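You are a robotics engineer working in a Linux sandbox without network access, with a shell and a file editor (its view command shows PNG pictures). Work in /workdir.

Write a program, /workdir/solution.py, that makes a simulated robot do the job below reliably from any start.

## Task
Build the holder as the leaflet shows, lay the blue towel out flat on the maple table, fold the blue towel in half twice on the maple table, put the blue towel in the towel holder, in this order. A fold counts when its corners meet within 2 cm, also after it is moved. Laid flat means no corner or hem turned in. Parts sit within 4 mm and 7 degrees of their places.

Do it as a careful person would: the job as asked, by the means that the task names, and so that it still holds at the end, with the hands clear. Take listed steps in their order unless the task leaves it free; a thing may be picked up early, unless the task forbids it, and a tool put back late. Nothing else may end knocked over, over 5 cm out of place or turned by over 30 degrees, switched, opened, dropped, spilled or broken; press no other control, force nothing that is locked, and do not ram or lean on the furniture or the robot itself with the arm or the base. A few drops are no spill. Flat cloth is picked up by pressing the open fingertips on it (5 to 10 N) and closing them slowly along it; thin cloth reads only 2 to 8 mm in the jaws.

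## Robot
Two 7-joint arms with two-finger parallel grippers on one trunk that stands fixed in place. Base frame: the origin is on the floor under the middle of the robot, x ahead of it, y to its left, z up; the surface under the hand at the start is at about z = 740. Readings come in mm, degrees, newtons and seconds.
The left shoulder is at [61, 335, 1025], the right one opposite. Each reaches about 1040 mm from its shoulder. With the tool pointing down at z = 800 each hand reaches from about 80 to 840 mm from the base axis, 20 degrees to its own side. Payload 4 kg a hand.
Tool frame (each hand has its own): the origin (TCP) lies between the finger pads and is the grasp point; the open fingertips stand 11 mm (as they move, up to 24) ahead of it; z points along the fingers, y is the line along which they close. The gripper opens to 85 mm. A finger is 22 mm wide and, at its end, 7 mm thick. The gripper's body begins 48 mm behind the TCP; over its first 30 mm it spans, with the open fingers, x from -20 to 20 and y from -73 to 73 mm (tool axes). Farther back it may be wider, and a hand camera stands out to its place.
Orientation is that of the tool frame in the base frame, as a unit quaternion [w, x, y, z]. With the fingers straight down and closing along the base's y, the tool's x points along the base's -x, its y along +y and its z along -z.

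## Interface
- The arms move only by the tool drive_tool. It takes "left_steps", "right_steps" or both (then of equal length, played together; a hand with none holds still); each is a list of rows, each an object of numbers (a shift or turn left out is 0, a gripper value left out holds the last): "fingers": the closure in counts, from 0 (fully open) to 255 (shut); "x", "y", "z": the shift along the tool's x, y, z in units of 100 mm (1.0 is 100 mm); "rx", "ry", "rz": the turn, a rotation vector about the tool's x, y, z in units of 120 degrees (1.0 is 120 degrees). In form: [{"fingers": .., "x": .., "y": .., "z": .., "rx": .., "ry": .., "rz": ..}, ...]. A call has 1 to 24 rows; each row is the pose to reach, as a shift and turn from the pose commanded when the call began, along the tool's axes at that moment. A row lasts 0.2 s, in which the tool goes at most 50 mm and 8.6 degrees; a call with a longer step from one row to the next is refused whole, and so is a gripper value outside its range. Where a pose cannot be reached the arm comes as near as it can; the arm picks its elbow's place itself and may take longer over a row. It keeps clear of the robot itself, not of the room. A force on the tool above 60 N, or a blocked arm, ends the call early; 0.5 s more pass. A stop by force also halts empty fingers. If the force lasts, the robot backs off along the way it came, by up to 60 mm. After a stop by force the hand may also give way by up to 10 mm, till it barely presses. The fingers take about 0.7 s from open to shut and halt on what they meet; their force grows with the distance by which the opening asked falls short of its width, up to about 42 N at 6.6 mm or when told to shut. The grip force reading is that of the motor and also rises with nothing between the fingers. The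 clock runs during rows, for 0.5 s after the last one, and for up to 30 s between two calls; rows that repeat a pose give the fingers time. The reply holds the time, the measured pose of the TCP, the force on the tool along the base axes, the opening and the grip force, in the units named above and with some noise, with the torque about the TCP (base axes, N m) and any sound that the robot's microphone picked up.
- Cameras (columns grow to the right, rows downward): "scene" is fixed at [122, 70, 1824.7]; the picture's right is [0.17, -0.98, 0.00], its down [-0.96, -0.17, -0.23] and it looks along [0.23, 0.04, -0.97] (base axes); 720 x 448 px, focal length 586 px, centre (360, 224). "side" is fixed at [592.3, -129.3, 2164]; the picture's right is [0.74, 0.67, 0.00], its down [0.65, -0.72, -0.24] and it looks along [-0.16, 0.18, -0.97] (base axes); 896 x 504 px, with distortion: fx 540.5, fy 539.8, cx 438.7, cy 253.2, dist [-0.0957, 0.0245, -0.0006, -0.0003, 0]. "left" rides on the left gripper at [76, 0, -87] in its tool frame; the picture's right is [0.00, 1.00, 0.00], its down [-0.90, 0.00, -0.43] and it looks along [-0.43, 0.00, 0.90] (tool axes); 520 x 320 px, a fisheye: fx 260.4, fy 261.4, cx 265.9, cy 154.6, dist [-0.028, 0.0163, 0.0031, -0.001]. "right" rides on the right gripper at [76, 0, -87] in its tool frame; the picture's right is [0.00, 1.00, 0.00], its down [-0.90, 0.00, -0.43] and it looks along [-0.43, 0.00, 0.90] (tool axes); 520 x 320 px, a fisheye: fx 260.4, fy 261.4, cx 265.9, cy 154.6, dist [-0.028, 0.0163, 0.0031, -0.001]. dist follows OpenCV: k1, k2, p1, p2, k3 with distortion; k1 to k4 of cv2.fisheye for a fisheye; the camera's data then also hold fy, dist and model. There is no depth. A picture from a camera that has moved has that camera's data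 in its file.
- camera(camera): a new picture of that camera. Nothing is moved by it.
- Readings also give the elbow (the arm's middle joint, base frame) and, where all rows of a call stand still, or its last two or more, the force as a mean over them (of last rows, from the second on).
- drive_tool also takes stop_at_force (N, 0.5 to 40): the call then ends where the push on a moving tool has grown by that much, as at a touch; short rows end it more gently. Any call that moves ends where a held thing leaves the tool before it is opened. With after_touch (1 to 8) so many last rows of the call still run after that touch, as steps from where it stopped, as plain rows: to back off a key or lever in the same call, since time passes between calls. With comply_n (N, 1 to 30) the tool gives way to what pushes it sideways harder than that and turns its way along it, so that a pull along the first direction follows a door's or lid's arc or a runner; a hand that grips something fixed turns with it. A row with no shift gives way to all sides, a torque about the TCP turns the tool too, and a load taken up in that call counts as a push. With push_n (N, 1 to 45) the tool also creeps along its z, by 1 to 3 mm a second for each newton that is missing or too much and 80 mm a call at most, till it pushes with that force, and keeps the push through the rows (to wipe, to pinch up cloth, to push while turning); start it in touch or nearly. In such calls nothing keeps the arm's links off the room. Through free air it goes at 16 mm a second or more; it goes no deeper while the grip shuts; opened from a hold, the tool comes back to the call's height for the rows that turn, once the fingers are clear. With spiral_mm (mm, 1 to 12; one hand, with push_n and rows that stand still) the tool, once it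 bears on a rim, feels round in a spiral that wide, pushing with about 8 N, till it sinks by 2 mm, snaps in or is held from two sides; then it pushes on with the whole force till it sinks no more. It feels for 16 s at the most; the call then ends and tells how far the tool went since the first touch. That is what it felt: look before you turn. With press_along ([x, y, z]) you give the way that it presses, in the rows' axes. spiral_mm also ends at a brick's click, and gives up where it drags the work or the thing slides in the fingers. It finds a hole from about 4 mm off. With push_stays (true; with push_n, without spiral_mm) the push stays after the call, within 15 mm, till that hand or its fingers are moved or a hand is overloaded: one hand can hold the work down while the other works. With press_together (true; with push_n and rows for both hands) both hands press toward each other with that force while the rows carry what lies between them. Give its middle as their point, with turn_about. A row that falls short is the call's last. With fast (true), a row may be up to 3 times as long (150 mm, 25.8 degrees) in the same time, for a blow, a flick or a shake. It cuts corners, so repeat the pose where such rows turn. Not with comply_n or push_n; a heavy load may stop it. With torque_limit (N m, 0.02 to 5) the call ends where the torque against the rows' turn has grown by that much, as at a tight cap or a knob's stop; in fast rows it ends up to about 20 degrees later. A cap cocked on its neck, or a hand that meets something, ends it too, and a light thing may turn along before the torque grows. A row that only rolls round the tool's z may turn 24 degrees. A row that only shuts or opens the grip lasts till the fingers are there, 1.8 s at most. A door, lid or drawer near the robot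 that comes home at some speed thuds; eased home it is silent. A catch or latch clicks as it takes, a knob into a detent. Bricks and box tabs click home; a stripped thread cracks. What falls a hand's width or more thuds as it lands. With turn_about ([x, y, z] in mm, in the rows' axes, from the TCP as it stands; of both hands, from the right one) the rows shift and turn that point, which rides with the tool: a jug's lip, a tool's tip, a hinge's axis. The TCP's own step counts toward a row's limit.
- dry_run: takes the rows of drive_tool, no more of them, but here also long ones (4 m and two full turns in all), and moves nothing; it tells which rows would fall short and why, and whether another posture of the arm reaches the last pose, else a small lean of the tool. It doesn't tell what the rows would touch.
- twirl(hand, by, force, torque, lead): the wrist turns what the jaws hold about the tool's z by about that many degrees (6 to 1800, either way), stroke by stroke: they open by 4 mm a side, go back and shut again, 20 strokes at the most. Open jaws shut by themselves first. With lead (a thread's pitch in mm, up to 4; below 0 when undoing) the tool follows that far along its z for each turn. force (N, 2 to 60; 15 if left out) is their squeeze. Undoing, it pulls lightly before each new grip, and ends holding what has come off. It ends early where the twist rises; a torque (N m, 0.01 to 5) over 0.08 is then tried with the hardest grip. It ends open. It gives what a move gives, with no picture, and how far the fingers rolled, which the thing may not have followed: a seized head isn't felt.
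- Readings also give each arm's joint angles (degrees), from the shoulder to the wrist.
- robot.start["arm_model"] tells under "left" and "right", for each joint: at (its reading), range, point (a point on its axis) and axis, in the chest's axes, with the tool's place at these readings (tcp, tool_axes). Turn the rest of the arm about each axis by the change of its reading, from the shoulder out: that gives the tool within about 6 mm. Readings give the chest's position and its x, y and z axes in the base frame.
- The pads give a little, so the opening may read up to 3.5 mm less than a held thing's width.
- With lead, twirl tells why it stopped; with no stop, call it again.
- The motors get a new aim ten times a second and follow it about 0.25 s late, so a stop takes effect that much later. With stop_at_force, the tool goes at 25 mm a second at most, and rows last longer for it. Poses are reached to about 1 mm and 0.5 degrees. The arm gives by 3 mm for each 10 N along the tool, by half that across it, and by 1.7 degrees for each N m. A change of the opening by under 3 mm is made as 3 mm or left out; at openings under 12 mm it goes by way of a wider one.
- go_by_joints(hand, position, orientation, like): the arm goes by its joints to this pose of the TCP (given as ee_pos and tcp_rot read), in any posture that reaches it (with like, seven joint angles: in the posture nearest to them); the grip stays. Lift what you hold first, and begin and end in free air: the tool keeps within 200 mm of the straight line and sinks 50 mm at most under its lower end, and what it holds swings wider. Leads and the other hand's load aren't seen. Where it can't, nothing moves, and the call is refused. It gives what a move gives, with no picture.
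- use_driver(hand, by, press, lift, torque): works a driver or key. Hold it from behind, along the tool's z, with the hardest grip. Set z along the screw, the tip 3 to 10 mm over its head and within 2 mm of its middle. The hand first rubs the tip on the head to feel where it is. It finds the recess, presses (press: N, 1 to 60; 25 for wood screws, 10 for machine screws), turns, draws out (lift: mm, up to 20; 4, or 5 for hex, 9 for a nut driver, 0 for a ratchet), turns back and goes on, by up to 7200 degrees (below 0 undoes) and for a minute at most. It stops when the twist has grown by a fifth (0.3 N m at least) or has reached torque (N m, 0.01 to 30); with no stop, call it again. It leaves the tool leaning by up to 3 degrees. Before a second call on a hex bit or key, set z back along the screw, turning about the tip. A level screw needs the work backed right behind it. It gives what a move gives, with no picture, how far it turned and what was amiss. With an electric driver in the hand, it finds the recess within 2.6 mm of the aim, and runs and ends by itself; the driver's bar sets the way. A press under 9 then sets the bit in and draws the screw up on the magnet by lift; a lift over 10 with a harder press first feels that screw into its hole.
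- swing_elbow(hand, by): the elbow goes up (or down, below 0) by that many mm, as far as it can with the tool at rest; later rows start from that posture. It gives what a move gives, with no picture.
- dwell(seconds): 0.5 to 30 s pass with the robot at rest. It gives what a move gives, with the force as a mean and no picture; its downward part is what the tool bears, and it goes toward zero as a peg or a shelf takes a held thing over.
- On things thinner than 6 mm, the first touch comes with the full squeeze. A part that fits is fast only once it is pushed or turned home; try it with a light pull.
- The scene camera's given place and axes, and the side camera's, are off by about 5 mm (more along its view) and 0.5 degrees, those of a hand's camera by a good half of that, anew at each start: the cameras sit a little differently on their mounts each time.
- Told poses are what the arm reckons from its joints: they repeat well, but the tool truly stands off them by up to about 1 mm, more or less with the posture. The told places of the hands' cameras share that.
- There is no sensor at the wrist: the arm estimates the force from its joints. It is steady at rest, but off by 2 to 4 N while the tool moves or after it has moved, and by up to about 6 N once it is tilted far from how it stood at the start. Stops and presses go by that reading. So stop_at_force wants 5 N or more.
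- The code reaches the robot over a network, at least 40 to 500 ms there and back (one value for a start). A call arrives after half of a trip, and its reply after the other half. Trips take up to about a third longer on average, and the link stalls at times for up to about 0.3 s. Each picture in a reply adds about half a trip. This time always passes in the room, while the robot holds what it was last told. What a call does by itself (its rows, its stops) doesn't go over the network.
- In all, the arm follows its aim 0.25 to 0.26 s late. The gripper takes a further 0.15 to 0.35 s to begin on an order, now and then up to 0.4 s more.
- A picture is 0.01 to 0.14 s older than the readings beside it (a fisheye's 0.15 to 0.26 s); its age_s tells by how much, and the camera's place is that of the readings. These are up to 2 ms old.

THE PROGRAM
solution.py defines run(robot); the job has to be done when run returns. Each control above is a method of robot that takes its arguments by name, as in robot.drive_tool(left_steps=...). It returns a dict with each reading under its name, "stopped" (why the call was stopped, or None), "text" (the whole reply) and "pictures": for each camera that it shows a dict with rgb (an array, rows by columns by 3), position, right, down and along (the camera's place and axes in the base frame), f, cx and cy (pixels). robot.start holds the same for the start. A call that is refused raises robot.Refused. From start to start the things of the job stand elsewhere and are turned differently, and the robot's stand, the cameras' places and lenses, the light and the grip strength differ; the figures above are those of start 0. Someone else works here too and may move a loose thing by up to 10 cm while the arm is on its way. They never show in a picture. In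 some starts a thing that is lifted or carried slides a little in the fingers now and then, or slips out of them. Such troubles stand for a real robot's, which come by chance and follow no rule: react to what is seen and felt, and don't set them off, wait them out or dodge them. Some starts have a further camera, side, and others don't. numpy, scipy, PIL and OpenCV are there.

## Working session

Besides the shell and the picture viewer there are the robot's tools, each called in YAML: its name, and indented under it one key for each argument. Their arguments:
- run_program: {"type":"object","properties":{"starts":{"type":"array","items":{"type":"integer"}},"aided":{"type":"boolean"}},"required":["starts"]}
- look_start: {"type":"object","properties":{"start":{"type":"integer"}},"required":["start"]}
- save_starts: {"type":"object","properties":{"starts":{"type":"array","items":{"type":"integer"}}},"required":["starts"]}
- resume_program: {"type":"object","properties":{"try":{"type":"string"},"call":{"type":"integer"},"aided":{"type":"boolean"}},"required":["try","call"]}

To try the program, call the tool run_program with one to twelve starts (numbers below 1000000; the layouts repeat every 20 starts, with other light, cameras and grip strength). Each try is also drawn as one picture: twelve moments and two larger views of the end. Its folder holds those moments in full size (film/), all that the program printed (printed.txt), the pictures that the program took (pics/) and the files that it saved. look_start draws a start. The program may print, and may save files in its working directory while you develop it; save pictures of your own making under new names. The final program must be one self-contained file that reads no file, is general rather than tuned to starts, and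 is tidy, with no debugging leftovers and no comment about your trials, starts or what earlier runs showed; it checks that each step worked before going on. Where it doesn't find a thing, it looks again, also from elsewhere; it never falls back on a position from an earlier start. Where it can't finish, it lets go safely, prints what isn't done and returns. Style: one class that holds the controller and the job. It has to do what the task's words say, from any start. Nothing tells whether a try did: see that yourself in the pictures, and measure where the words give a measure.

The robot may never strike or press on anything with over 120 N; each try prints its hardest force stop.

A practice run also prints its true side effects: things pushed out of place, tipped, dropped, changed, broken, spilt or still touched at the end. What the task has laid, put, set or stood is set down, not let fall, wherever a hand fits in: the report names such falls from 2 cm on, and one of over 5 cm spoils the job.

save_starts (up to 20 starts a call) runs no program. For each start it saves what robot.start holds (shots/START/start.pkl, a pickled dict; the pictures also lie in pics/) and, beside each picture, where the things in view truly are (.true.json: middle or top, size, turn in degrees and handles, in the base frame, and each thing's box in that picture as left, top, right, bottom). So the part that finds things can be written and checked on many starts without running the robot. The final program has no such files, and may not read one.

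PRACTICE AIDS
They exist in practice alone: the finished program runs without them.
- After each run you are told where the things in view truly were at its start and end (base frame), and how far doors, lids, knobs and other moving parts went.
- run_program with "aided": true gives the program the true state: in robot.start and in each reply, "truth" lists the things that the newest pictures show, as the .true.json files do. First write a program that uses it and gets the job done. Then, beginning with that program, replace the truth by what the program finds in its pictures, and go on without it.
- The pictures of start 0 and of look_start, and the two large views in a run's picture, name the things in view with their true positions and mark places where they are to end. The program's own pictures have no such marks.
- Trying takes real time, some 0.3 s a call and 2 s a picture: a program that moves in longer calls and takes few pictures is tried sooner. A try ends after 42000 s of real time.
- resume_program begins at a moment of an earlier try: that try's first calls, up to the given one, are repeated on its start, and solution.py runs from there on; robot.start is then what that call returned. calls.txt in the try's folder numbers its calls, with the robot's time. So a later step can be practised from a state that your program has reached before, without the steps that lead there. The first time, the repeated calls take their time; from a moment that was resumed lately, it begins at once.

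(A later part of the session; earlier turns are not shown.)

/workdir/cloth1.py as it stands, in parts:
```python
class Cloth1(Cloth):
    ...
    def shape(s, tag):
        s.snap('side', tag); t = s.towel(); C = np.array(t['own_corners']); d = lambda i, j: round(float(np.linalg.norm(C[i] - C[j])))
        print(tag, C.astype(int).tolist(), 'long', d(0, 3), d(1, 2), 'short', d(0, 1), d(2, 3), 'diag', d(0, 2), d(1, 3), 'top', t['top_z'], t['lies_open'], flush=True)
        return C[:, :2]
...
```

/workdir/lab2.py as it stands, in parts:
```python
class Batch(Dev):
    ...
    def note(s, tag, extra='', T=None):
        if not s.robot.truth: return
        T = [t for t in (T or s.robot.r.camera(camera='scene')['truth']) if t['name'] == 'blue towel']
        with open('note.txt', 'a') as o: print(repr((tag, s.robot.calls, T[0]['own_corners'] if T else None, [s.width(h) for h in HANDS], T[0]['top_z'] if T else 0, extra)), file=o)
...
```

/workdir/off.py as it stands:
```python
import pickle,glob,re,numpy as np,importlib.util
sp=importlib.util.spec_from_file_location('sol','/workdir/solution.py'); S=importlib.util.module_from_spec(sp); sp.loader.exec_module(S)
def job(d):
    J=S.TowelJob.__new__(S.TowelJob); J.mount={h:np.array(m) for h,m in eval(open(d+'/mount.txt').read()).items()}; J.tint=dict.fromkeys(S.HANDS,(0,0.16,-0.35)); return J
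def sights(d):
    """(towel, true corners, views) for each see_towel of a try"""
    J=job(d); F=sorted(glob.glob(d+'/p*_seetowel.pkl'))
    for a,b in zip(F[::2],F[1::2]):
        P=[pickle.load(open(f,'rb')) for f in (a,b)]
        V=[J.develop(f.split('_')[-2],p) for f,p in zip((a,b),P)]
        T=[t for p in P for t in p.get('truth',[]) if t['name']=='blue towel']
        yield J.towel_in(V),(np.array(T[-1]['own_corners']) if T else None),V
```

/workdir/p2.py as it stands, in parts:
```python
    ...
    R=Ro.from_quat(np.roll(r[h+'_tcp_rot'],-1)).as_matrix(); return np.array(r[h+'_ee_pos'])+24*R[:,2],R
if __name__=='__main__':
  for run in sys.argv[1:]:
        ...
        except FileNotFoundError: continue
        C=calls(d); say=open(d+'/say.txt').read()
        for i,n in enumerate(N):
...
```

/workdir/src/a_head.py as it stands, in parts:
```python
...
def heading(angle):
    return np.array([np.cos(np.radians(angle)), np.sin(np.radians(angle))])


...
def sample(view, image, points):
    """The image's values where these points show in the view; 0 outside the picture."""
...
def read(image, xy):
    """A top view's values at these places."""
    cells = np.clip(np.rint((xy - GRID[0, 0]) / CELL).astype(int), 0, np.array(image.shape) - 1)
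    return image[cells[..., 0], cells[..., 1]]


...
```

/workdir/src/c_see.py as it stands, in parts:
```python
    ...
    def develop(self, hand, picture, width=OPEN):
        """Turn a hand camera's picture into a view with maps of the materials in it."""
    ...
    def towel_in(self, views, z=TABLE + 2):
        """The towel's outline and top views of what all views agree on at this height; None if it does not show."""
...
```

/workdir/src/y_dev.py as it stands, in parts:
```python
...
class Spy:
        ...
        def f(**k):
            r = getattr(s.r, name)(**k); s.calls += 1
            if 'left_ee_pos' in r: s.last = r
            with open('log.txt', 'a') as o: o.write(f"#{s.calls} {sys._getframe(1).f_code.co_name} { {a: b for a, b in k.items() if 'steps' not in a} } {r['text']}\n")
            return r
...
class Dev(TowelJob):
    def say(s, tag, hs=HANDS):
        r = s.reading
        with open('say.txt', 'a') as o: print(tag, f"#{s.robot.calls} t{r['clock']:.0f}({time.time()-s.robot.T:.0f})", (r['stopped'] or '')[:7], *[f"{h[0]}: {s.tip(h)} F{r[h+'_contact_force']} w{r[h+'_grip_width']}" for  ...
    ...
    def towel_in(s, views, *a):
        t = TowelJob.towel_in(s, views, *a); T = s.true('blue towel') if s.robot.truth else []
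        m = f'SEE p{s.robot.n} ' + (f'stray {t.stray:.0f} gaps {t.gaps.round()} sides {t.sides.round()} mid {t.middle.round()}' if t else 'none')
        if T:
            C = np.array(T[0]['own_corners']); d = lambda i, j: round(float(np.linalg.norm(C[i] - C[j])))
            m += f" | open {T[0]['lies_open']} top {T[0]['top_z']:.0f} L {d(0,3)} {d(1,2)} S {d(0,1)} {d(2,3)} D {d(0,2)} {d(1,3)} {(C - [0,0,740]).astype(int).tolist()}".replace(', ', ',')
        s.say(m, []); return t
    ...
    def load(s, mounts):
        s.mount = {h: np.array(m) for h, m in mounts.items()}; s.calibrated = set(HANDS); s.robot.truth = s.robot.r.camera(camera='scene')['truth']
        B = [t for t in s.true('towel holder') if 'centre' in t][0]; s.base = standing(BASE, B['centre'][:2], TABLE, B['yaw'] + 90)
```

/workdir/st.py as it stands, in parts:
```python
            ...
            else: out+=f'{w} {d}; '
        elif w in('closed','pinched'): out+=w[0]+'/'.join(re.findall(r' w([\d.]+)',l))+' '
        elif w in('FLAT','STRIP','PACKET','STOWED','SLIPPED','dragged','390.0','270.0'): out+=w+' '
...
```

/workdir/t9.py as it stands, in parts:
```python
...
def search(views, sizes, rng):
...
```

```bash
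cd /workdir && for f in e33 e34 e35 e36 e37 e38 e39 e40 e41 e61 e62 e63 e64; do echo "== $f"; cut -c1-330 $f.py | head -14; done; ls runs | sed 's/_.*//' | uniq -c | tail -22 | tr '\n' ' '
```

```text
== e33
def run(robot):
    J = Dev(Spy(robot)); k = J.layout(); J.say(f'layout {k}', []); J.moves = 6
    try:
        try: J.build_holder(); J.say('BUILT', [])
        except RuntimeError as e: J.say(f'FAILED {e!r}'); J.set_down()
        finally: open('mount.txt', 'w').write(repr({h: m.tolist() for h, m in J.mount.items()}))
        t = J.flatten(); J.say('FLAT', [])
        J.fold(t, np.array([0, 1.]), np.array([t.middle[0], J.lane[0] + 290]), PINCH, 1.0, -3); t = J.see_towel()
        for _ in range(2):
            try: J.fold(t, np.array([1., 0]), np.array([450, t.middle[1]]), 66, 3.0); break
            except InterruptedError: J.say('SLIPPED'); J.set_down(); t = J.see_towel()
        t = J.see_towel(); J.say('FOLDED', [])
        side, w, inset, roll = [(1, 84, 10, 0), (1, 70, -8, 3.5), (-1, 84, 10, 0), (1, 84, 10, 0), (1, 70, -8, 3.5), (-1, 70, -8, 3.5)][k % 6]
        J.say(f'VARIANT {side} {w} {inset}', [])
== e34
def run(robot):
    J = Dev(Spy(robot)); k = J.layout(); J.say(f'layout {k}', []); J.moves = 6
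    try:
        J.calibrate('right'); J.calibrate('left'); open('mount.txt', 'w').write(repr({h: m.tolist() for h, m in J.mount.items()}))
        t = J.flatten(); J.say('FLAT', [])
        J.fold(t, np.array([1., 0]), np.array([465, t.middle[1]]), {'left': 13.5, 'right': 13.5}, 1.0); t = J.see_towel()
        spots = {'right': 68} if k % 2 else {'left': 13, 'right': 28}
        if k % 2: J.use('right')
        J.say(f'VARIANT {spots}', [])
        J.fold(t, np.array([0, 1.]), np.array([t.middle[0], np.mean(J.lane) + 95]), spots, 1.0); t = J.see_towel()
        J.say('FOLDED', [])
        V = [(True, 48, 14, 0), (False, 32, 10, 0), (True, 32, 14, 0), (False, 48, 18, 1)]
        for i in range(3):
            v = V[(k // 2 + i) % 4]; J.say(f'VARIANT {v}', [])
== e35
def run(robot):
    J = Lab(Spy(robot)); J.load(MOUNT); C = J.cn('start'); hand = 'left'; out = np.array([-1., 0])
    J.use(hand); hem = min(C[:, 0])
    for y, gap, width, moving, force, roll in ((260, -30, 48, 0, 20, 0), (170, 6, 48, 1, 7, 0), (80, 6, 48, 1, 15, 3), (-10, 6, 60, 0, 15, 0)):
        aim = J.aimj(hand, np.array([hem, y]), out, gap, width, roll); tag = f'g{gap} w{width} m{moving} f{force} r{roll}'
        J.touch({hand: aim}, width); J.press([hand], force); J.snap(hand, tag); J.say(tag, [hand])
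        J.stroke({hand: out * moving}, width, width / 2, force); J.snap(hand, 'half'); J.say('half', [hand])
        J.stroke({hand: out * moving}, width / 2, 0, force); J.snap(hand, f'shut {J.width(hand)}'); J.say('shut', [hand])
        J.shift([hand], [0, 0, 50], step=10); J.snap(hand, f'up {J.width(hand)}'); J.say('up', [hand]); J.cn()
        J.shift([hand], [0, 0, -48], step=10); J.stroke({hand: out * moving}, 0, width, 4); J.shift([hand], [0, 0, 50], step=20); J.snap(hand, 'after'); J.cn()
        J.sheet(5)
== e36
def run(robot):
    J = Lab(Spy(robot)); J.load(MOUNT); t = J.see_towel(); toward = np.array([0, 1.])
    aims, ends, L = J.geom(t, toward, np.array([t.middle[0], np.mean(J.lane) + 95]), {'left': 19, 'right': 20}, 16)
    J.travel({h: a + pose([0, 0, 45], 0) for h, a in aims.items()}, widths={'left': 48, 'right': 60}); J.snap('right', 'hover')
    J.go({'left': aims['left'] + pose(drawn_back(48) * frame(*aims['left'][3:])[:, 2], 0)}, step=8, stop_at_force=9)
    J.stroke({'left': (0, 0)}, 48, 0, 7); J.snap('right', f'shut {J.width("left")}'); J.snap('left', 'left'); J.cn('shut')
    for i in range(3):
        J.shift(['left'], [0, 0, 15], step=10); J.snap('right', f'up {J.width("left")}'); J.cn('up')
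    J.shift(['left'], [0, 0, -30], step=10); J.snap('right', f'down {J.width("left")}'); J.cn('down')
    J.go({'right': aims['right'] + pose(drawn_back(60) * frame(*aims['right'][3:])[:, 2], 0)}, step=8, stop_at_force=9); J.snap('right', 'touch')
    J.stroke({'right': (0, 0)}, 60, 30, 5); J.snap('right', 'half')
    J.stroke({'right': (0, 0)}, 30, 0, 5); J.snap('right', f'shut {J.width("right")}'); J.say('shut')
    J.go({h: a + pose([0, 0, 45], 0) for h, a in aims.items()}, step=10); J.snap('right', f'up {J.width("right")}'); J.say('up')
    drop = (L - 48) / 2
== e37
def run(robot):
    J = Lab(Spy(robot)); J.load(MOUNT); t = J.see_towel(); toward = np.array([0, 1.]); box = (110, 410, 60, 320)
    aims, ends, L = J.geom(t, toward, np.array([t.middle[0], np.mean(J.lane) + 95]), {'left': 20}, 6)
    J.travel({'left': aims['left'] + pose([0, 0, 45], 0), 'right': pose([270, t.middle[1], 860], 0, 30)}, widths={'left': 56, 'right': OPEN})
    J.go({'left': aims['left'] + pose(drawn_back(56) * frame(*aims['left'][3:])[:, 2], 0)}, step=8, stop_at_force=9)
    J.stroke({'left': (0, 0)}, 56, 0, 7); J.snap('right', f'shut {J.width("left")}', box); J.cn('shut')
    for i in range(4):
        J.shift(['left'], [0, 0, 50], step=15); J.snap('right', f'up {J.width("left")}', box); J.cn('up')
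    drop = (L - 56) / 2; J.use('left')
    J.lay(ends, toward, drop, 70, low=8); J.say('low'); J.cn('low'); J.snap('left', 'low', box)
    J.grip(aims, 30); J.shift(aims, [0, 0, 70], step=20); J.cn('end'); J.snap('left', 'end', box); J.sheet(4)
    print(re.sub(r' F\[.*?\]| t\d+\(\d+\)', '', open('say.txt').read()))
import re
== e38
def run(robot):
    J = Lab(Spy(robot)); k = J.layout(); J.say(f'layout {k}', []); J.moves = 8
    try:
        J.calibrate('right'); J.calibrate('left'); open('mount.txt', 'w').write(repr({h: m.tolist() for h, m in J.mount.items()}))
        for cycle in range(2):
            t = J.flatten(); J.say('FLAT', [])
            J.fold(t, np.array([-1., 0]), np.array([330, t.middle[1]]), 6, 10, {'left': 3, 'right': 3}, 1.0); t = J.see_towel()
            splay = (16, 24)[(k + cycle) % 2]; J.say(f'VARIANT {splay}', []); J.shots = HANDS
            try:
                J.fold(t, np.array([0, 1.]), np.array([t.middle[0], np.mean(J.lane) + 95]), splay, 3, {'left': 2, 'right': 5}, 1.0); t = J.see_towel()
                J.say('FOLDED', []); J.shots = ['right']
                for v in [(34, 5), (44, 5)][::(-1) ** (k // 2)]:
                    C = np.array(J.true('blue towel')[0]['own_corners'])
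                    if np.linalg.norm(C[:, None] - C, axis=2).max() > 32: break
== e39
def run(robot):
    J = Lab(Spy(robot)); J.load(MOUNT); hand = 'right'; J.use(hand)
    def C(): return np.array([t for t in robot.camera(camera='scene')['truth'] if t['name'] == 'blue towel'][0]['own_corners'])[:2, :2]
    for force, step, pitch in ((7, 5, 0), (7, 1, 0), (2, 5, 0), (2, 1, 0), (20, 5, 0), (20, 1, 0), (40, 3, 0), (7, 5, 20), (20, 5, 20), (7, 15, 0)):
        c = C(); xy = c.max(0) + [16, 16]
        aim = pose([*xy, TABLE + 11 * np.sin(np.radians(pitch))], -180, pitch)
        if J.at[hand][2] > 800: J.touch({hand: aim}, 0)
        else: J.go({hand: aim + pose([0, 0, 12], 0)}); J.go({hand: aim}, step=8, stop_at_force=9)
        J.press([hand], force); a = C(); z = J.tip(hand)[2]
        J.shift([hand], [15, 0, 0], step=step, push_n=force); b = C()
        J.shift([hand], [-15, 0, 0], step=step, push_n=force); d = C()
        print(force, step, pitch, f'z{z:.1f}', 'at', a.ravel(), 'in', (b - a).ravel(), 'out', (d - b).ravel(), J.reading['stopped'])
        J.shift([hand], [0, 0, 14])
== e40
def run(robot):
    J = Lab(Spy(robot)); J.load(MOUNT); hand = 'right'; J.use(hand)
    def C(): return np.array([t for t in robot.camera(camera='scene')['truth'] if t['name'] == 'blue towel'][0]['own_corners'])[:, :2]
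    def L(c): return np.array([np.linalg.norm(c[0] - c[3]), np.linalg.norm(c[1] - c[2])]).round()
    for width, force, inset, y, pitch in ((84, 7, 16, 120, 0), (84, 7, 16, 135, 0), (84, 20, 30, 120, 0), (84, 3, 16, 110, 0), (66, 7, 16, 120, 0), (66, 20, 16, 132, 0), (84, 7, 26, 120, 14),
                                   (48, 7, 16, 120, 0), (48, 20, 16, 132, 0), (84, 7, 60, 120, 0)):
        aim = pose([352 + inset, y, TABLE + 11 * np.sin(np.radians(pitch))], 0 if pitch else -180, pitch)
        if pitch: aim[3:5] = -180, -pitch
        if J.at[hand][2] > 800: J.touch({hand: aim}, width)
        else: J.go({hand: aim + pose([0, 0, 12], 0)}, widths={hand: width}, hold=2); J.go({hand: aim + pose(drawn_back(width) * frame(*aim[3:])[:, 2], 0)}, step=8, stop_at_force=9)
        a = C(); J.stroke({hand: (0, 0)}, width, width - 30, force); b = C(); J.snap(hand, f'{width} {force} {inset} {L(b) - L(a)}'); st = J.reading['stopped']
        J.stroke({hand: (0, 0)}, width - 30, width, force); d = C(); J.snap(hand, f'after {L(d)}')
        print(width, force, inset, y, pitch, 'at', L(a), 'in', L(b) - L(a), 'after', L(d), d.ravel(), st)
        J.shift([hand], [0, 0, 14])
== e41
def run(robot):
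    J = Lab(Spy(robot)); J.load(MOUNT); t = J.see_towel(); J.shots = HANDS
    J.fold(t, np.array([0, 1.]), np.array([t.middle[0], np.mean(J.lane) + 85]), {'left': 28, 'right': 0}, 3, {'left': 15, 'right': 18}, 82)
    for h in HANDS: J.snap(h, 'end', (60, 460, 12, 320)); J.ims[-1] = cv2.resize(J.ims[-1], (325, 250))
    t = J.see_towel(); J.say('FOLDED', []); J.shots = ['right']
    J.relay(t, np.array([0, 1.]), 34, 5); t = J.see_towel(); J.sheet(5)
    print(re.sub(r' F\[.*?\]| #\d+ t\d+\(\d+\)', '', open('say.txt').read()))
import re
== e61
VAR = dict(A=(None, 7, 14, 56), B=(None, 14, 14, 56), C=(4, 7, 14, 56), D=(25, 7, 14, 56), E=(25, 7, 0, 56), F=(45, 7, 0, 56), G=(4, 12, 0, 56), H=(None, 10, 0, 82))
class Exp(Batch):
    def gather(s, aims, width, push, pause):
        outward = dict.fromkeys(aims, (0, 0))
        s.go({h: a + pose(drawn_back(width) * frame(*a[3:])[:, 2], 0) for h, a in aims.items()}, step=8, stop_at_force=9)
        s.stroke(outward, width, pause, push)
        low = {h: s.at[h] + pose([0, 0, 2], 0) for h in aims}
        if pause:
            s.shift(aims, [0, 0, 7])
            s.play({h: [s.at[h]] * 7 for h in aims}, dict.fromkeys(aims, np.linspace(pause, -20, 8)[1:]))
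        return low
    def trial(s, towel, name):
        lift, push, pause, width = VAR[name]
        a, b, c, d = towel.corners
== e62
V2 = dict(A=(40, 22, 9, 8.2), B=(40, 14, 9, 8.2), C=(44, 22, 9, 8.2), D=(44, 14, 7, 7.0), E=(48, 24, 9, 8.2), F=(37, 18, 9, 7.7), G=(84, 24, 9, 7.7), H=(42, 26, 12, 9))
V3 = [(20, 16), (26, 17), (20, 20), (14, 16), (20, 12), (26, 21)]
class Exp(Batch):
    PUSH, EASE = 9, 8.2
    def cn(s, tag):
        if s.stage in '234' and tag in ('closed', 'hung', 'low') or s.stage + tag in ('4over', '4free'): s.note(s.stage + tag); s.now = s.lastC
        if s.stage == '2' and tag in ('tent', 'closed', 'lifted') or s.stage in '34' and tag in ('touch', 'closed'):
            s.robot.camera('left'); s.note('pic', (s.stage + tag, s.robot.n), s.robot.truth)
    def note(s, tag, extra='', T=None):
        T = T or s.robot.r.camera(camera='scene')['truth']; B = [t for t in T if t['name'] == 'blue towel']
        s.lastC = np.array(B[0]['own_corners']) if B else None; Batch.note(s, tag, extra, T)
    def veto(s):
        if s.stage != '2': return False
        s.probes -= 1
== e63
V2 = dict(A=(40, 22, 9, 8.2), B=(40, 14, 9, 8.2), C=(44, 22, 9, 8.2), D=(44, 14, 7, 7.0), E=(48, 24, 9, 8.2), F=(37, 18, 9, 7.7), G=(84, 24, 9, 7.7), H=(42, 22, 16, 10.2))
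V3 = [(20, 16), (26, 17), (20, 20), (14, 16), (20, 12), (26, 21)]
VT = [(40, 9, 6, 16), (40, 3, 6, 16), (40, 18, 6, 16), (56, 9, 6, 16), (82, 9, 6, 16), (40, 9, 0, 24), (32, 9, 6, 16), (44, 9, 6, 8)]
class Exp(Batch):
    PUSH, EASE = 9, 8.2
    def pic(s, tag): s.robot.camera('left'); s.note('pic', (tag, s.robot.n), s.robot.truth)
    def cn(s, tag):
        if s.stage in '234' and tag in ('closed', 'hung', 'low') or s.stage + tag in ('4over', '4free'): s.note(s.stage + tag); s.now = s.lastC
        if s.stage == '2' and tag in ('tent', 'closed', 'lifted') or s.stage in '34' and tag in ('touch', 'closed') or s.stage == 'O' and s.folded and tag == 'lifted': s.pic(s.stage + tag)
    def note(s, tag, extra='', T=None):
        T = T or s.robot.r.camera(camera='scene')['truth']; B = [t for t in T if t['name'] == 'blue towel']
        s.lastC = np.array(B[0]['own_corners']) if B else None; Batch.note(s, tag, extra, T)
    def veto(s): return False
    def tents(s, towel, names):
== e64
def run(robot):
    J = Batch(Spy(robot)); k = J.layout() if J.robot.truth else 0
    J.BOTH_LAYERS = [(70, 30, 13), (70, 20, 10), (82, 34, 18), (64, 26, 11)][k % 4]; J.LEAN, J.PIN = 24, 20; J.limit = 3900
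    open('V.txt', 'w').write(repr(J.BOTH_LAYERS))
    J.run()
      1 068       1 069       1 070       1 071      12 072      12 073       1 074       1 075      12 076      12 077      12 078      12 079      12 080      12 081       1 082       1 083      12 084       1 085       1 086      12 087      12 088      12 089 
```

```bash
cd /workdir && ls -d --time-style=+%H:%M -l runs/07[6-9]_start*0 runs/08[0-6]_start*0 | awk '{print $6,$7}' | tr '\n' ' '; echo; sed -n 12,40p e61.py | cut -c1-250; sed -n 13,40p e62.py | cut -c1-250; cat nb.py | head -30
```

```text
04:50 runs/076_start240 04:57 runs/076_start250 06:02 runs/077_start260 05:50 runs/077_start270 07:11 runs/078_start280 06:55 runs/078_start290 10:00 runs/079_start300 10:00 runs/079_start310 10:38 runs/080_start300 10:40 runs/080_start310 13:59 runs/081_start320 13:52 runs/081_start330 14:58 runs/084_start340 15:04 runs/084_start350 
    def trial(s, towel, name):
        lift, push, pause, width = VAR[name]
        a, b, c, d = towel.corners
        right, left = (striped_middle(towel, (near + far) / 2, unit(far - near)) for near, far in ((a, b), (d, c)))
        grips, middle, turn = crease_grips(towel, right, left, (16, 15), (-360, -360), 6)
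        aims = placed(grips, middle, turn)
        s.travel({h: aim + pose([0, 0, 45], 0) for h, aim in aims.items()}, widths=dict.fromkeys(aims, width))
        s.note('half', (name, left.round(1).tolist()), s.robot.truth)
        if lift is None:
            low = s.gather(aims, width, push, pause)
            s.shift(HANDS, [0, 0, 4], hold=2)
        else:
            low = s.gather({'right': aims['right']}, width, push, pause)
            s.shift(['right'], [0, 0, lift], step=10, hold=1)
            s.note('right'); s.snap('left', name + ' r')
            low.update(s.gather({'left': aims['left']}, width, push, pause))
            s.shift(['left'], [0, 0, 4], hold=2)
        s.note('closed'); s.snap('left', f'{name} {s.width("left")}')
        s.go(low, step=10)
        s.stroke(dict.fromkeys(HANDS, (0, 0)), 0, width + 4, 5)
        s.shift(HANDS, [0, 0, 70], step=20)
    def refold(s, towel):
        a, b, c, d = towel.corners; drop = 170
        grips, middle, turn = crease_grips(towel, d + drop * unit(a - d), c + drop * unit(b - c), (15, 15), (-180, 0), 0)
        outward = heading(turn - 90)
        s.pinch(placed(grips, middle + PINCH / 2 * outward, turn), dict.fromkeys(HANDS, outward))
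        s.note('repinched')
        s.go(placed(grips, middle, turn, drop + 45), step=20)
        s.note('rehung')
        if s.stage != '2': return False
        s.probes -= 1
        if s.probes >= 0: return True
        if s.now is None: return False
        m = s.now[:, 0] - s.before[:, 0]
        return abs(m[2] - m[3] - m[1] + m[0]) > 8
    def pack_towel(s):
        slack = n = r = settled = 0
        for attempt in range(60):
            if time.time() - s.robot.T > s.limit: return
            towel = s.see_towel(); T = s.true('blue towel')[0]; s.before = C = np.array(T['own_corners'])
            off = max(np.linalg.norm(C[3] - C[0]), np.linalg.norm(C[2] - C[1])); M = max(np.linalg.norm(a - b) for a in C for b in C)
            s.PUSH, s.EASE = 7, 7
            try:
                if inside(s.base, towel.outline, -15).any():
                    s.begin('F', towel); s.fetch(towel)
                elif measures(towel, FLAT, 11 + slack):
                    s.begin('1', towel); s.fold_once(towel); slack = 0
                elif measures(towel, HALF, 17) and off < 18 and T['top_z'] < 762:
                    name = 'ABCDEFGH'[(s.k + 3 * n) % 8] if s.probes > 0 else 'ABCDEF'[(s.k // 3 * 2 + s.k % 3 + n) % 6]
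                    W, pause, s.PUSH, s.EASE = V2[name]; n += 1; settled = 0
                    s.begin('2', towel); s.note('var', name, s.robot.truth); s.fold_again(towel, W, pause)
                elif measures(towel, PACKET, 14) and M < 26:
                    s.LEAN, s.PIN = V3[(s.k + r) % 6]; r += 1
                    s.begin('3' if settled < 2 else '4', towel); s.note('var', (s.LEAN, s.PIN), s.robot.truth)
                    if settled < 2: s.settle(towel); settled += 1
                    else: s.stow(towel); s.begin('5', s.see_stowed())
                else:
import sys,glob,numpy as np
run=int(sys.argv[1]); tags=sys.argv[2:]
for d in sorted(glob.glob(f'runs/{run:03d}_start*')):
    try: N=[eval(l) for l in open(d+'/note.txt')]
    except FileNotFoundError: print(d[-3:],'no notes'); continue
    print(d[-3:],open(d+'/V.txt').read().replace("'",'').replace(' ',''))
    for tag,calls,c,w,top,ex in N:
        if c is None or (tags and tag not in tags): continue
        c=np.array(c); M=max(np.linalg.norm(a-b) for a in c for b in c); f=lambda v:str(np.round(v).astype(int).tolist()).replace(' ','')
        if tag in('flat',): print(f'   {tag} D {np.linalg.norm(c[0]-c[2])-np.linalg.norm(c[1]-c[3]):.0f}',ex)
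        elif tag[0]=='1' or tag in('half','2tent','2closed'): print(f'   {tag} #{calls} c0{f(c[0])} 3-0{f(c[3]-c[0])} 2-1{f(c[2]-c[1])} 1-0{f(c[1]-c[0])} w{w}',ex)
        else: print(f'   {tag} #{calls} c0{f(c[0])} c3{f(c[3]-c[0])} c2{f(c[2]-c[0])} c1{f(c[1]-c[0])} M{M:.0f} w{w} top{top-740:.0f}',ex)
```

```bash
cd /workdir && python - <<'E'
import glob,numpy as np,collections
for run in ('080','081'):
    R=collections.defaultdict(list)
    for d in sorted(glob.glob(f'runs/{run}_start*')):
        try: N=[eval(l) for l in open(d+'/note.txt')]
        except FileNotFoundError: continue
        name=None
        for n in N:
            if n[0]=='half': name=n[5][0]; c=np.array(n[2])
            if n[0]=='var' and isinstance(n[5],str): name=n[5]; c=np.array(n[2])
            if n[0] in('closed','2closed') and name and n[2]:
                e=np.array(n[2])-c; R[name].append(f'{n[3][0]}({e[1,0]-e[0,0]:.0f}/{e[2,0]-e[3,0]:.0f})'); name=None
    for k in sorted(R): print(run,k,*R[k])
E
```

```text
080 A 4.7(34/34) 6.0(36/55)
080 B 4.8(37/58) 7.6(48/56) 7.3(33/33)
080 C 4.3(42/53) 4.7(31/34) 4.8(38/58)
080 D 4.8(34/37) 4.7(37/49) 3.2(35/57)
080 E 6.7(38/47) 2.9(23/38)
080 F 4.3(54/72) 4.7(36/38) 4.4(43/54)
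080 G 2.5(14/39) 2.4(39/40)
080 H 4.8(45/73) 5.0(72/73)
081 C 2.7(10/32)
081 D 2.3(13/16)
```

```bash
cd /workdir && cat > sh.py <<'E'
"""sheet of top views with the chosen hem ends: python sh.py run start:first:last ..."""
from off import *
import cv2,sys
ims=[]
for a in sys.argv[2:]:
    s,k0,k1=a.split(':'); d=f'runs/{int(sys.argv[1]):03d}_start{s}'
    F=sorted(glob.glob(d+'/p*_seetowel.pkl')); J=job(d); say=open(d+'/say.txt').read()
    for k in range(int(k0),min(int(k1)+1,len(F)//2)):
        P=[pickle.load(open(f,'rb')) for f in F[2*k:2*k+2]]; V=[J.develop(h,p) for h,p in zip(('left','right'),P)]
        T=[t for p in P for t in p['truth'] if t['name']=='blue towel'][-1]; c=np.array(T['centre'][:2])
        G=np.stack(np.meshgrid(np.arange(590,200,-1.0),c[1]+np.arange(230,-230,-1.0),indexing='ij'),-1); Q=np.dstack([G,np.full(G.shape[:2],743.)])
        im=S.sample(V[1],P[1]['rgb'],Q); im[:,:230]=S.sample(V[0],P[0]['rgb'],Q)[:,:230]; im=np.ascontiguousarray(im[...,::-1]); px=lambda x,y:(int(c[1]+230-y),int(590-x))
        n=int(F[2*k+1].split('/p')[-1][:3]); blk=say.split(f'SEE p{n} ')[1].split('SEE')[0]
        m=re.search(r'BEGIN (.)',blk); w=re.findall(r' w([\d.]+)',blk)
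        cv2.putText(im,f'{s}.{k} {m and m[1]} {"/".join(w[:2])} {"SLIP" if "SLIP" in blk else ""}',(5,20),0,0.7,(0,0,255),2)
        for i,(x,y,z) in enumerate(T['own_corners']): cv2.circle(im,px(x,y),4,(0,0,255) if z>742.5 else (255,0,255),-1); cv2.putText(im,str(i),px(x+3,y-4),0,0.5,(0,0,0),1)
        for x,y,sc,al in re.findall(r'\[ *(-?\d+)\. +(-?\d+)\.\] ([\d.]+) a(-?\d+)',blk):
            x,y=float(x),float(y); e=np.array([x,y])+50*S.heading(float(al)); cv2.arrowedLine(im,px(x,y),px(*e),(0,255,0),2); cv2.putText(im,sc,px(*e),0,0.5,(0,255,0),2)
        ims.append(im)
ims+=[0*ims[0]]*(-len(ims)%4)
cv2.imwrite('v/h.png',np.vstack([np.hstack(ims[i:i+4]) for i in range(0,len(ims),4)]))
E
python sh.py 89 415:4:7 423:4:7 420:8:10 414:4:6 418:6:7 422:6:7 412:7:8
```

```text
(no output)
```

View /workdir/v/h.png

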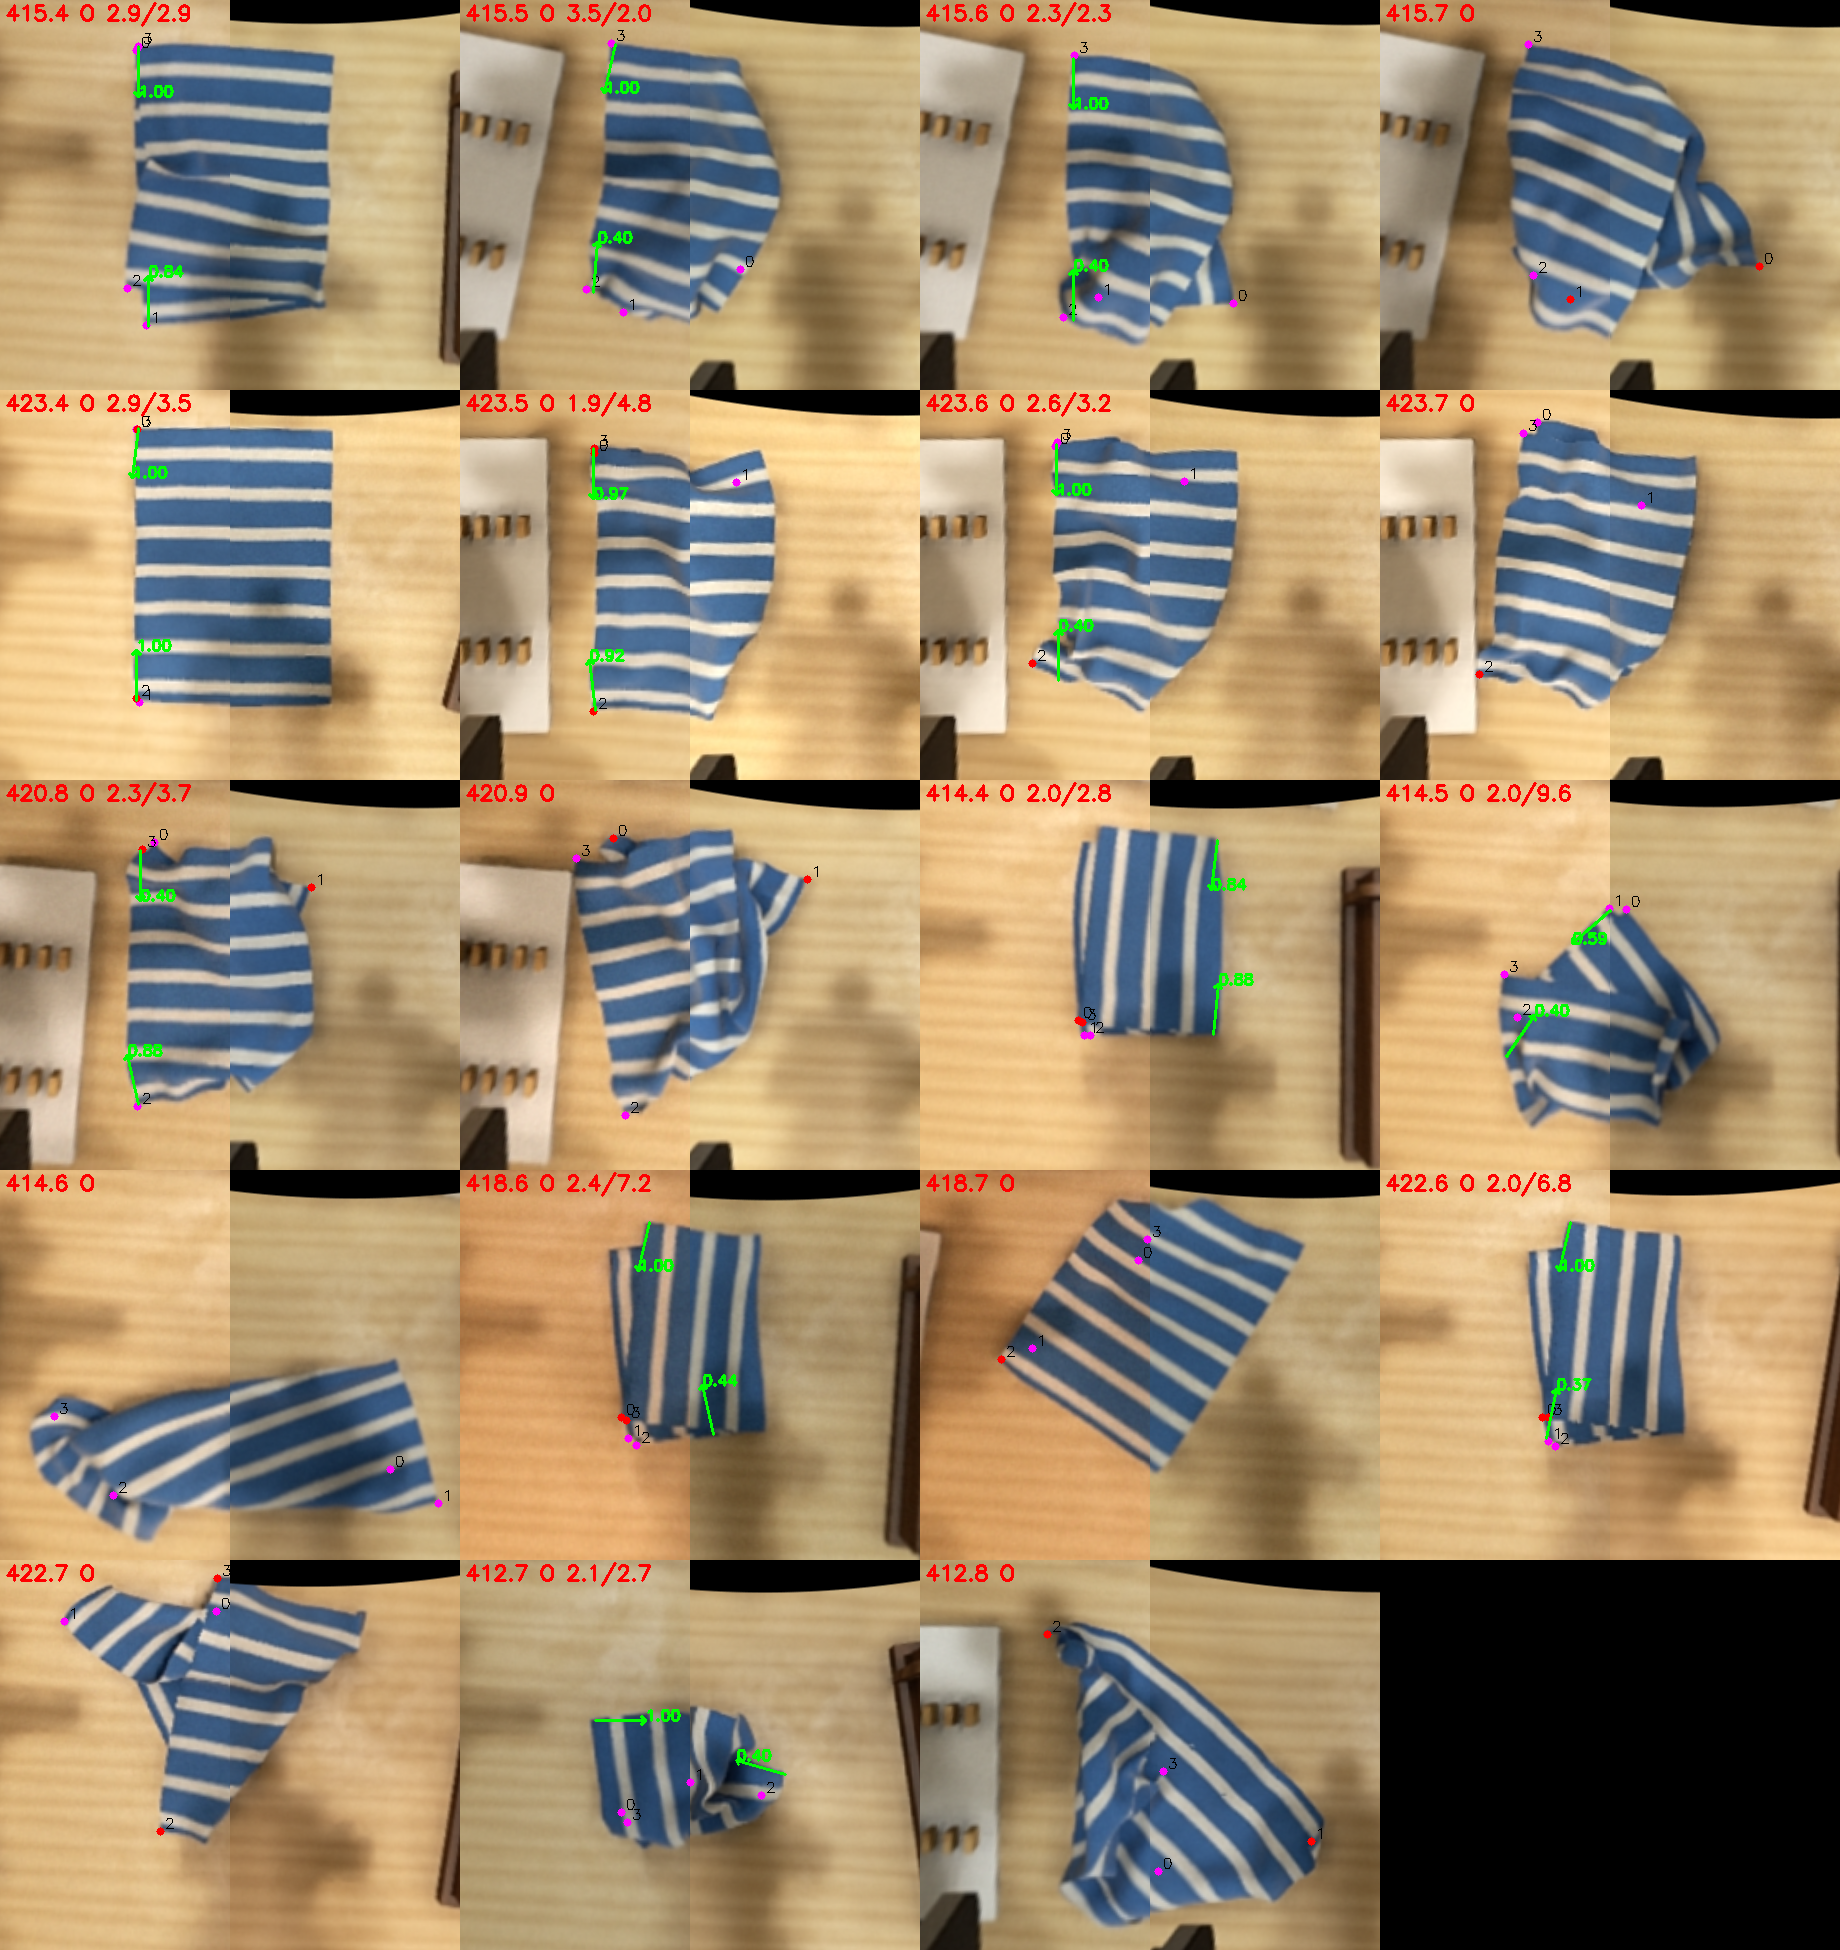

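```bash
cd /workdir && ls -la sim | head -20; nproc; which gcc g++ cc clang; python -c "import numba" ; python -c "import mujoco"; head -30 sim/*.py | cut -c1-200 | head -80
```

```text
total 11920
drwxr-xr-x  2 agent agent    4096 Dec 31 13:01 .
drwxr-xr-x 10 agent agent    4096 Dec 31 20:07 ..
-rw-r--r--  1 agent agent     683 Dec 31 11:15 a1.py
-rw-r--r--  1 agent agent     739 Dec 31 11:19 a2.py
-rw-r--r--  1 agent agent     988 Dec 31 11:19 a3.py
-rw-r--r--  1 agent agent     991 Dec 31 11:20 a4.py
-rw-r--r--  1 agent agent     989 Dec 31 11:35 a5.py
-rw-r--r--  1 agent agent    1051 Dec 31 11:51 g1.log
-rw-r--r--  1 agent agent  509975 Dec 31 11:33 g1.pkl
-rw-r--r--  1 agent agent     173 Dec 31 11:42 g1.py
-rw-r--r--  1 agent agent    1039 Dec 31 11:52 g2.log
-rw-r--r--  1 agent agent  788387 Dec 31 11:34 g2.pkl
-rw-r--r--  1 agent agent  157038 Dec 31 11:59 g3.pkl
-rw-r--r--  1 agent agent   76963 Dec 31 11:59 g3r.pkl
-rw-r--r--  1 agent agent     832 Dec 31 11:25 ga.py
-rw-r--r--  1 agent agent  509894 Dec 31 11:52 gloose.pkl
-rw-r--r--  1 agent agent  509894 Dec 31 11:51 gtight.pkl
-rw-r--r--  1 agent agent 1801320 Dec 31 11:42 loose.pkl
-rw-r--r--  1 agent agent     880 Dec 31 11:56 mg.py
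2
==> sim/a1.py <==
from s2 import *
import time; t=time.time()
kb=np.array([0.03,0.06,0.12,0.25,0.5,1.0]); 
for layers,W,p,e in ((1,48,0,0),(2,56,14,7)):
    s=Sim(6,kb=kb,layers=layers); s.flat(-1); s.phase(0.05); pinch(s,0.5,W,p,e); w=s.W.copy(); lift(s); H=s.hung(); lay(s); E=s.ends()
    for b in range(6): print(layers,kb[b],'w',round(w[b],1),'hung',f(H[b,0]-H[b,1:]),'ends',f(E[b,1:]-E[b,0]),'top',s.X[b,:s.n].imag.max().round()+1,'width',(E[b].max()-s.X[b,:s.n].real.min()).round()
    s.frames=[s.frames[i] for i in (2,3,4)]+[X-(X[:,[10]].real+20) for X in (s.frames[-4],s.frames[-3],s.frames[-1])]
    s.draw(f'../v/a{layers}.png',range(6),labels=[str(k) for k in kb]); print(time.time()-t)

==> sim/a2.py <==
from s2 import *
import time; t=time.time()
rng=np.random.default_rng(1); B=10
kb=np.repeat([0.03,0.12],5)
s=Sim(B,kb=kb,mc=1.0,mt=0.5,mf=1.3); s.flat(rng.uniform(-2,2,B)); s.phase(0.05); E0=s.ends(); pinch(s,rng.uniform(-2,2,B),56,14,7); s.phase(0.05,dz=4); w=s.W.copy(); E1=s.ends()-E0; lift(s); H=s.hung(
for b in range(B): print(kb[b],'w',round(w[b],1),'moved',f(E1[b]),'hung',f(H[b,1:]-H[b,0]),'ends',f(E[b,1:]-E[b,0]),'top',s.X[b,:s.n].imag.max().round()+1,'width',(E[b].max()-s.X[b,:s.n].real.min()).r
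s.frames=[s.frames[i] for i in (2,3,5,6)]+[X-(X[:,[10]].real+20) for X in (s.frames[-4],s.frames[-3],s.frames[-1])]
s.draw(f'../v/a2.png',range(B),labels=[str(k) for k in kb],k=2); print(time.time()-t)

==> sim/a3.py <==
import os; os.environ['OMP_NUM_THREADS']='1'
from s2 import *
import time,itertools; t=time.time()
R=16
def job(V):
    rng=np.random.default_rng(1); B=len(V)*R; W,pause,ease,end=np.repeat(np.array(V,float),R,0).T
    s=rand(R,rng).pick(np.tile(np.arange(R),len(V))); T=lambda v:np.tile(v,len(V))
    s.flat(T(rng.uniform(-3,3,R))); s.phase(0.03); E0=s.ends()
    s.put(T(rng.uniform(-2,2,R)),3.5,W); s.phase(0.08,push=True); s.phase(0.45,W=pause,push=True,seed=T(rng.uniform(4,14,R)))
    s.phase(0.08,dz=ease); s.phase(0.25,W=end-3*(end==0)); w=s.W.copy(); s.phase(0.25,dz=60); H=s.hung(); out=[]
    for i,v in enumerate(V):
        h=H[i*R:(i+1)*R]; M=np.ptp(h,axis=1); out.append(f"{v} good {np.sum(M<13)} ok {np.sum(M<18)} drop {np.isnan(M).sum()} M {f(np.sort(M))} w {np.median(w[i*R:(i+1)*R]):.1f}")
    return out
V=[(W,p,e,0) for W in (46,50,54,57,72,76,80,84) for p,e in ((0,0),(14,7),(24,5),(34,5))]
for o in pool(job,[V[:16],V[16:]]): print(*o,sep='\n')
print(time.time()-t)

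==> sim/a4.py <==
import os; os.environ['OMP_NUM_THREADS']='1'
from s2 import *
import time,itertools; t=time.time()
R=3
V=[(84,24,5,0),(84,0,0,0),(50,34,5,0),(46,24,5,0)]
rng=np.random.default_rng(1); B=len(V)*R; W,pause,ease,end=np.repeat(np.array(V,float),R,0).T
s=rand(B,rng); s.flat(rng.uniform(-3,3,B)); s.phase(0.03)
s.put(rng.uniform(-2,2,B),3.5,W); s.phase(0.08,push=True); s.phase(0.22,W=(W+pause)/2,push=True,seed=rng.uniform(4,14,B)); s.phase(0.22,W=pause,push=True)
s.phase(0.08,dz=ease); s.phase(0.25,W=end-3*(end==0)); w=s.W.copy(); s.phase(0.25,dz=60); H=s.hung(); lay(s); E=s.ends()
for b in range(B): print(V[b//R],'w',round(w[b],1),'hung',f(H[b,1:]-H[b,0]),'ends',f(E[b,1:]-E[b,0]),'top',s.X[b,:s.n].imag.max().round()+1,'width',(E[b].max()-s.X[b,:s.n].real.min()).round())
s.frames=[s.frames[i] for i in (2,3,4,5)]+[X-(X[:,[10]].real+10) for X in (s.frames[-4],s.frames[-3],s.frames[-1])]
s.draw(f'../v/a2.png',range(B),labels=[str(V[b//R]) for b in range(B)],k=1.8); print(time.time()-t)

==> sim/a5.py <==
import os; os.environ['OMP_NUM_THREADS']='1'
from s2 import *
import time,sys; t=time.time()
V=eval(sys.argv[1]); R=16; B=len(V)*R
rng=np.random.default_rng(1); W,pause,ease=np.repeat(np.array(V,float),R,0).T
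s=rand(B,rng,kb=rng.uniform(0.04,0.15,B)); s.flat(rng.normal(0,2,B)); s.phase(0.03); s.g=float(sys.argv[2]); E0=s.ends()
s.put(rng.uniform(-2,2,B),3.5,W); s.phase(0.08,push=True)
for k in (0.15,0.4,0.7,1): s.phase(0.35,W=W+(pause-W)*k,push=True,drag=8)
s.phase(0.15,dz=ease,drag=8); s.phase(0.35,W=-3,drag=8); s.g=1; s.phase(0.1,dz=4); w=s.W.copy(); E1=s.ends()-E0; s.phase(0.25,dz=60); H=s.hung(); M=np.ptp(H,axis=1)
for i,v in enumerate(V):
    print(v,f(np.sort(M[i*R:i*R+R])),'|',*[f'o{E1[b,2]:.0f},{E1[b,3]:.0f} i{E1[b,1]:.0f},{E1[b,0]:.0f} w{w[b]:.1f};' for b in range(i*R,i*R+8)])
s.frames=s.frames[2:8]; n=12//len(V)
s.draw(f'../v/a2.png',[i*R+j for i in range(len(V)) for j in range(n)],labels=[f'{V[b//R]} M{M[b]:.0f}' for b in range(B)],k=2,h=52); print(time.time()-t)

==> sim/g1.py <==
from ga import *
from rg import *
def ev(P,seed): M,w=score(regrip(P,seed)); return (M<17)&(w>3.3)&(w<8.6)
evolve('g'+os.environ['PK'],ev,names,lo,hi,gens=6,n=750,sig=0.07)

==> sim/ga.py <==
import os,sys; os.environ['OMP_NUM_THREADS']='1'
import numpy as np,pickle,time,importlib
def evolve(name,ev,names,lo,hi,P=None,g=None,gens=14,n=750,sig=0.05):
    rng=np.random.default_rng(5); hist=[]
    for k in range(gens):
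        t=time.time()
which: no gcc in (/usr/local/sbin:/usr/local/bin:/usr/sbin:/usr/bin:/sbin:/bin)
which: no g++ in (/usr/local/sbin:/usr/local/bin:/usr/sbin:/usr/bin:/sbin:/bin)
which: no cc in (/usr/local/sbin:/usr/local/bin:/usr/sbin:/usr/bin:/sbin:/bin)
which: no clang in (/usr/local/sbin:/usr/local/bin:/usr/sbin:/usr/bin:/sbin:/bin)
Traceback (most recent call last):
  File "<string>", line 1, in <module>
    import numba
ModuleNotFoundError: No module named 'numba'
```

```bash
cd /workdir && python - <<'E'
import glob,re,numpy as np
# all recoveries in older batches: sequence of share after a fold had been made
for run in ('076','077','078','080','081','084','087'):
    for d in sorted(glob.glob(f'runs/{run}_start*')):
        try: s=open(d+'/say.txt').read()
        except FileNotFoundError: continue
        o=''
        for l in s.split('\n'):
            m=re.search(r'^SEE.*open ([\d.]+)',l)
            if m: o+=f' {float(m[1])*100:.0f}'
            m=re.match(r'BEGIN (.)',l)
            if m: o+='>'+m[1]
            if re.match(r'(270|390)\.0 ',l): o+='*'
            if l.startswith('SLIP'): o+='!'
        if o.count('*')>4: print(run,d[-3:],o.replace('>O',''))
E
```

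```text
077 262  27* 78* 98* 99* 99*
077 270  27* 88* 100* 100* 100*
078 281 ! 27* 80* 99>1 51>2! 48>2! 48>2! 47*! 49* 56* 86* 100>1
078 282  27* 66* 94* 97* 100 100>1 53>2! 51>2 26>3! 27>3! 27>3 27>4 27>5 27>F 21*! 21
078 288  27* 88* 93 95* 95* 96>1 52>2 26>3 26>4! 26>4! 27>4! 26*! 27* 50
078 289  27* 75* 99>1 53>2! 49* 39* 35* 40* 26*
078 291  27* 88* 100>1 52>2! 49>2 27* 48* 94* 99>1 52>2! 50>2! 51>2
080 300  27* 77* 94* 98* 98* 99>1 51>R!
081 320  27* 23* 21* 33* 32* 29*
081 321  27* 25* 35* 33* 78 84*
081 323  27* 25* 66 79* 98* 100* 99 99* 99 99*
081 324  27* 21* 21* 20* 23* 38*
081 326  27* 22* 16*! 17*! 17* 22* 31*
081 327  27* 21* 20* 29*! 29* 57*
081 328  27* 21* 39*! 39* 40* 93*
081 329  27* 22* 24*! 27* 21*
081 330  27* 22* 21* 25* 70 79* 96*
081 331  27* 22* 23* 22* 40* 80 81* 93*
084 350  27* 80 75* 100* 100>1 53*! 51*
087 372  27* 90*! 92* 97*! 96*! 97* 96* 99* 95* 99* 89* 95* 95* 93*! 93>1 50
087 373 ! 27* 64* 99>1 53>2 28>3! 28>3! 29>3! 29*! 25* 36* 44* 51
087 375  27* 81* 89* 86* 89* 81* 86* 90* 98>1 51>2 29*! 28*! 29
087 377  27* 82* 86* 98* 97* 98* 100>1 51>2 28>3 28*! 28*! 28
087 378  27* 82* 100>1 51>2 31* 36*! 37* 42*
087 379 ! 27* 64* 98>1 52>2 29*! 30*! 30*
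087 380  27* 83* 99>1 51>2 28>3 28>3 28* 21* 28*! 28* 71
087 381  27* 88* 100>1 53>2 28* 55* 94* 100>1 53>2 27* 51
087 382 !! 27* 80* 98>1 51>2! 51>2 29* 28* 96* 98>1 52>2
```

```bash
cd /workdir && cat > ds.py <<'E'
from off import *
import sys
from multiprocessing import Pool
def one(d):
    out=[]
    try:
        J=job(d); F=sorted(glob.glob(d+'/p*_seetowel.pkl'))
        for k,(a,b) in enumerate(zip(F[::2],F[1::2])):
            P=[pickle.load(open(f,'rb')) for f in (a,b)]
            T=[t for p in P for t in p.get('truth',[]) if t['name']=='blue towel']
            if not T: continue
            V=[J.develop(f.split('_')[-2],p) for f,p in zip((a,b),P)]; t=J.towel_in(V)
            if t is None: continue
            c=t.middle; G=np.stack(np.meshgrid(np.arange(600,190,-2.0),c[1]+np.arange(240,-240,-2.0),indexing='ij'),-1); Q=np.dstack([G,np.full(G.shape[:2],743.)])
            im=S.sample(V[1],P[1]['rgb'],Q); im[:,:120]=S.sample(V[0],P[0]['rgb'],Q)[:,:120]
            t.blue=t.blue.astype(np.float16); t.white=t.white.astype(np.float16)
            out.append(dict(name=f'{d[5:8]}_{d[-3:]}.{k}',t=t,C=np.array(T[-1]['own_corners']),open=T[-1]['lies_open'],im=im))
    except Exception as e: print(d,repr(e))
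    return out
if __name__=='__main__':
    D=[d for r in sys.argv[1:] for d in sorted(glob.glob(f'runs/{r}_start*'))]
    with Pool(2) as p: R=sum(p.map(one,D),[])
    pickle.dump(R,open('/tmp/ds_'+sys.argv[1]+'.pkl','wb')); print(len(R))
E
time OMP_NUM_THREADS=1 python ds.py 078 081 084 087 088 089
```

```text
runs/078_start287 FileNotFoundError(2, 'No such file or directory')
runs/087_start383 FileNotFoundError(2, 'No such file or directory')
517
real	0m56.543s
user	1m31.771s
sys	0m9.095s
```

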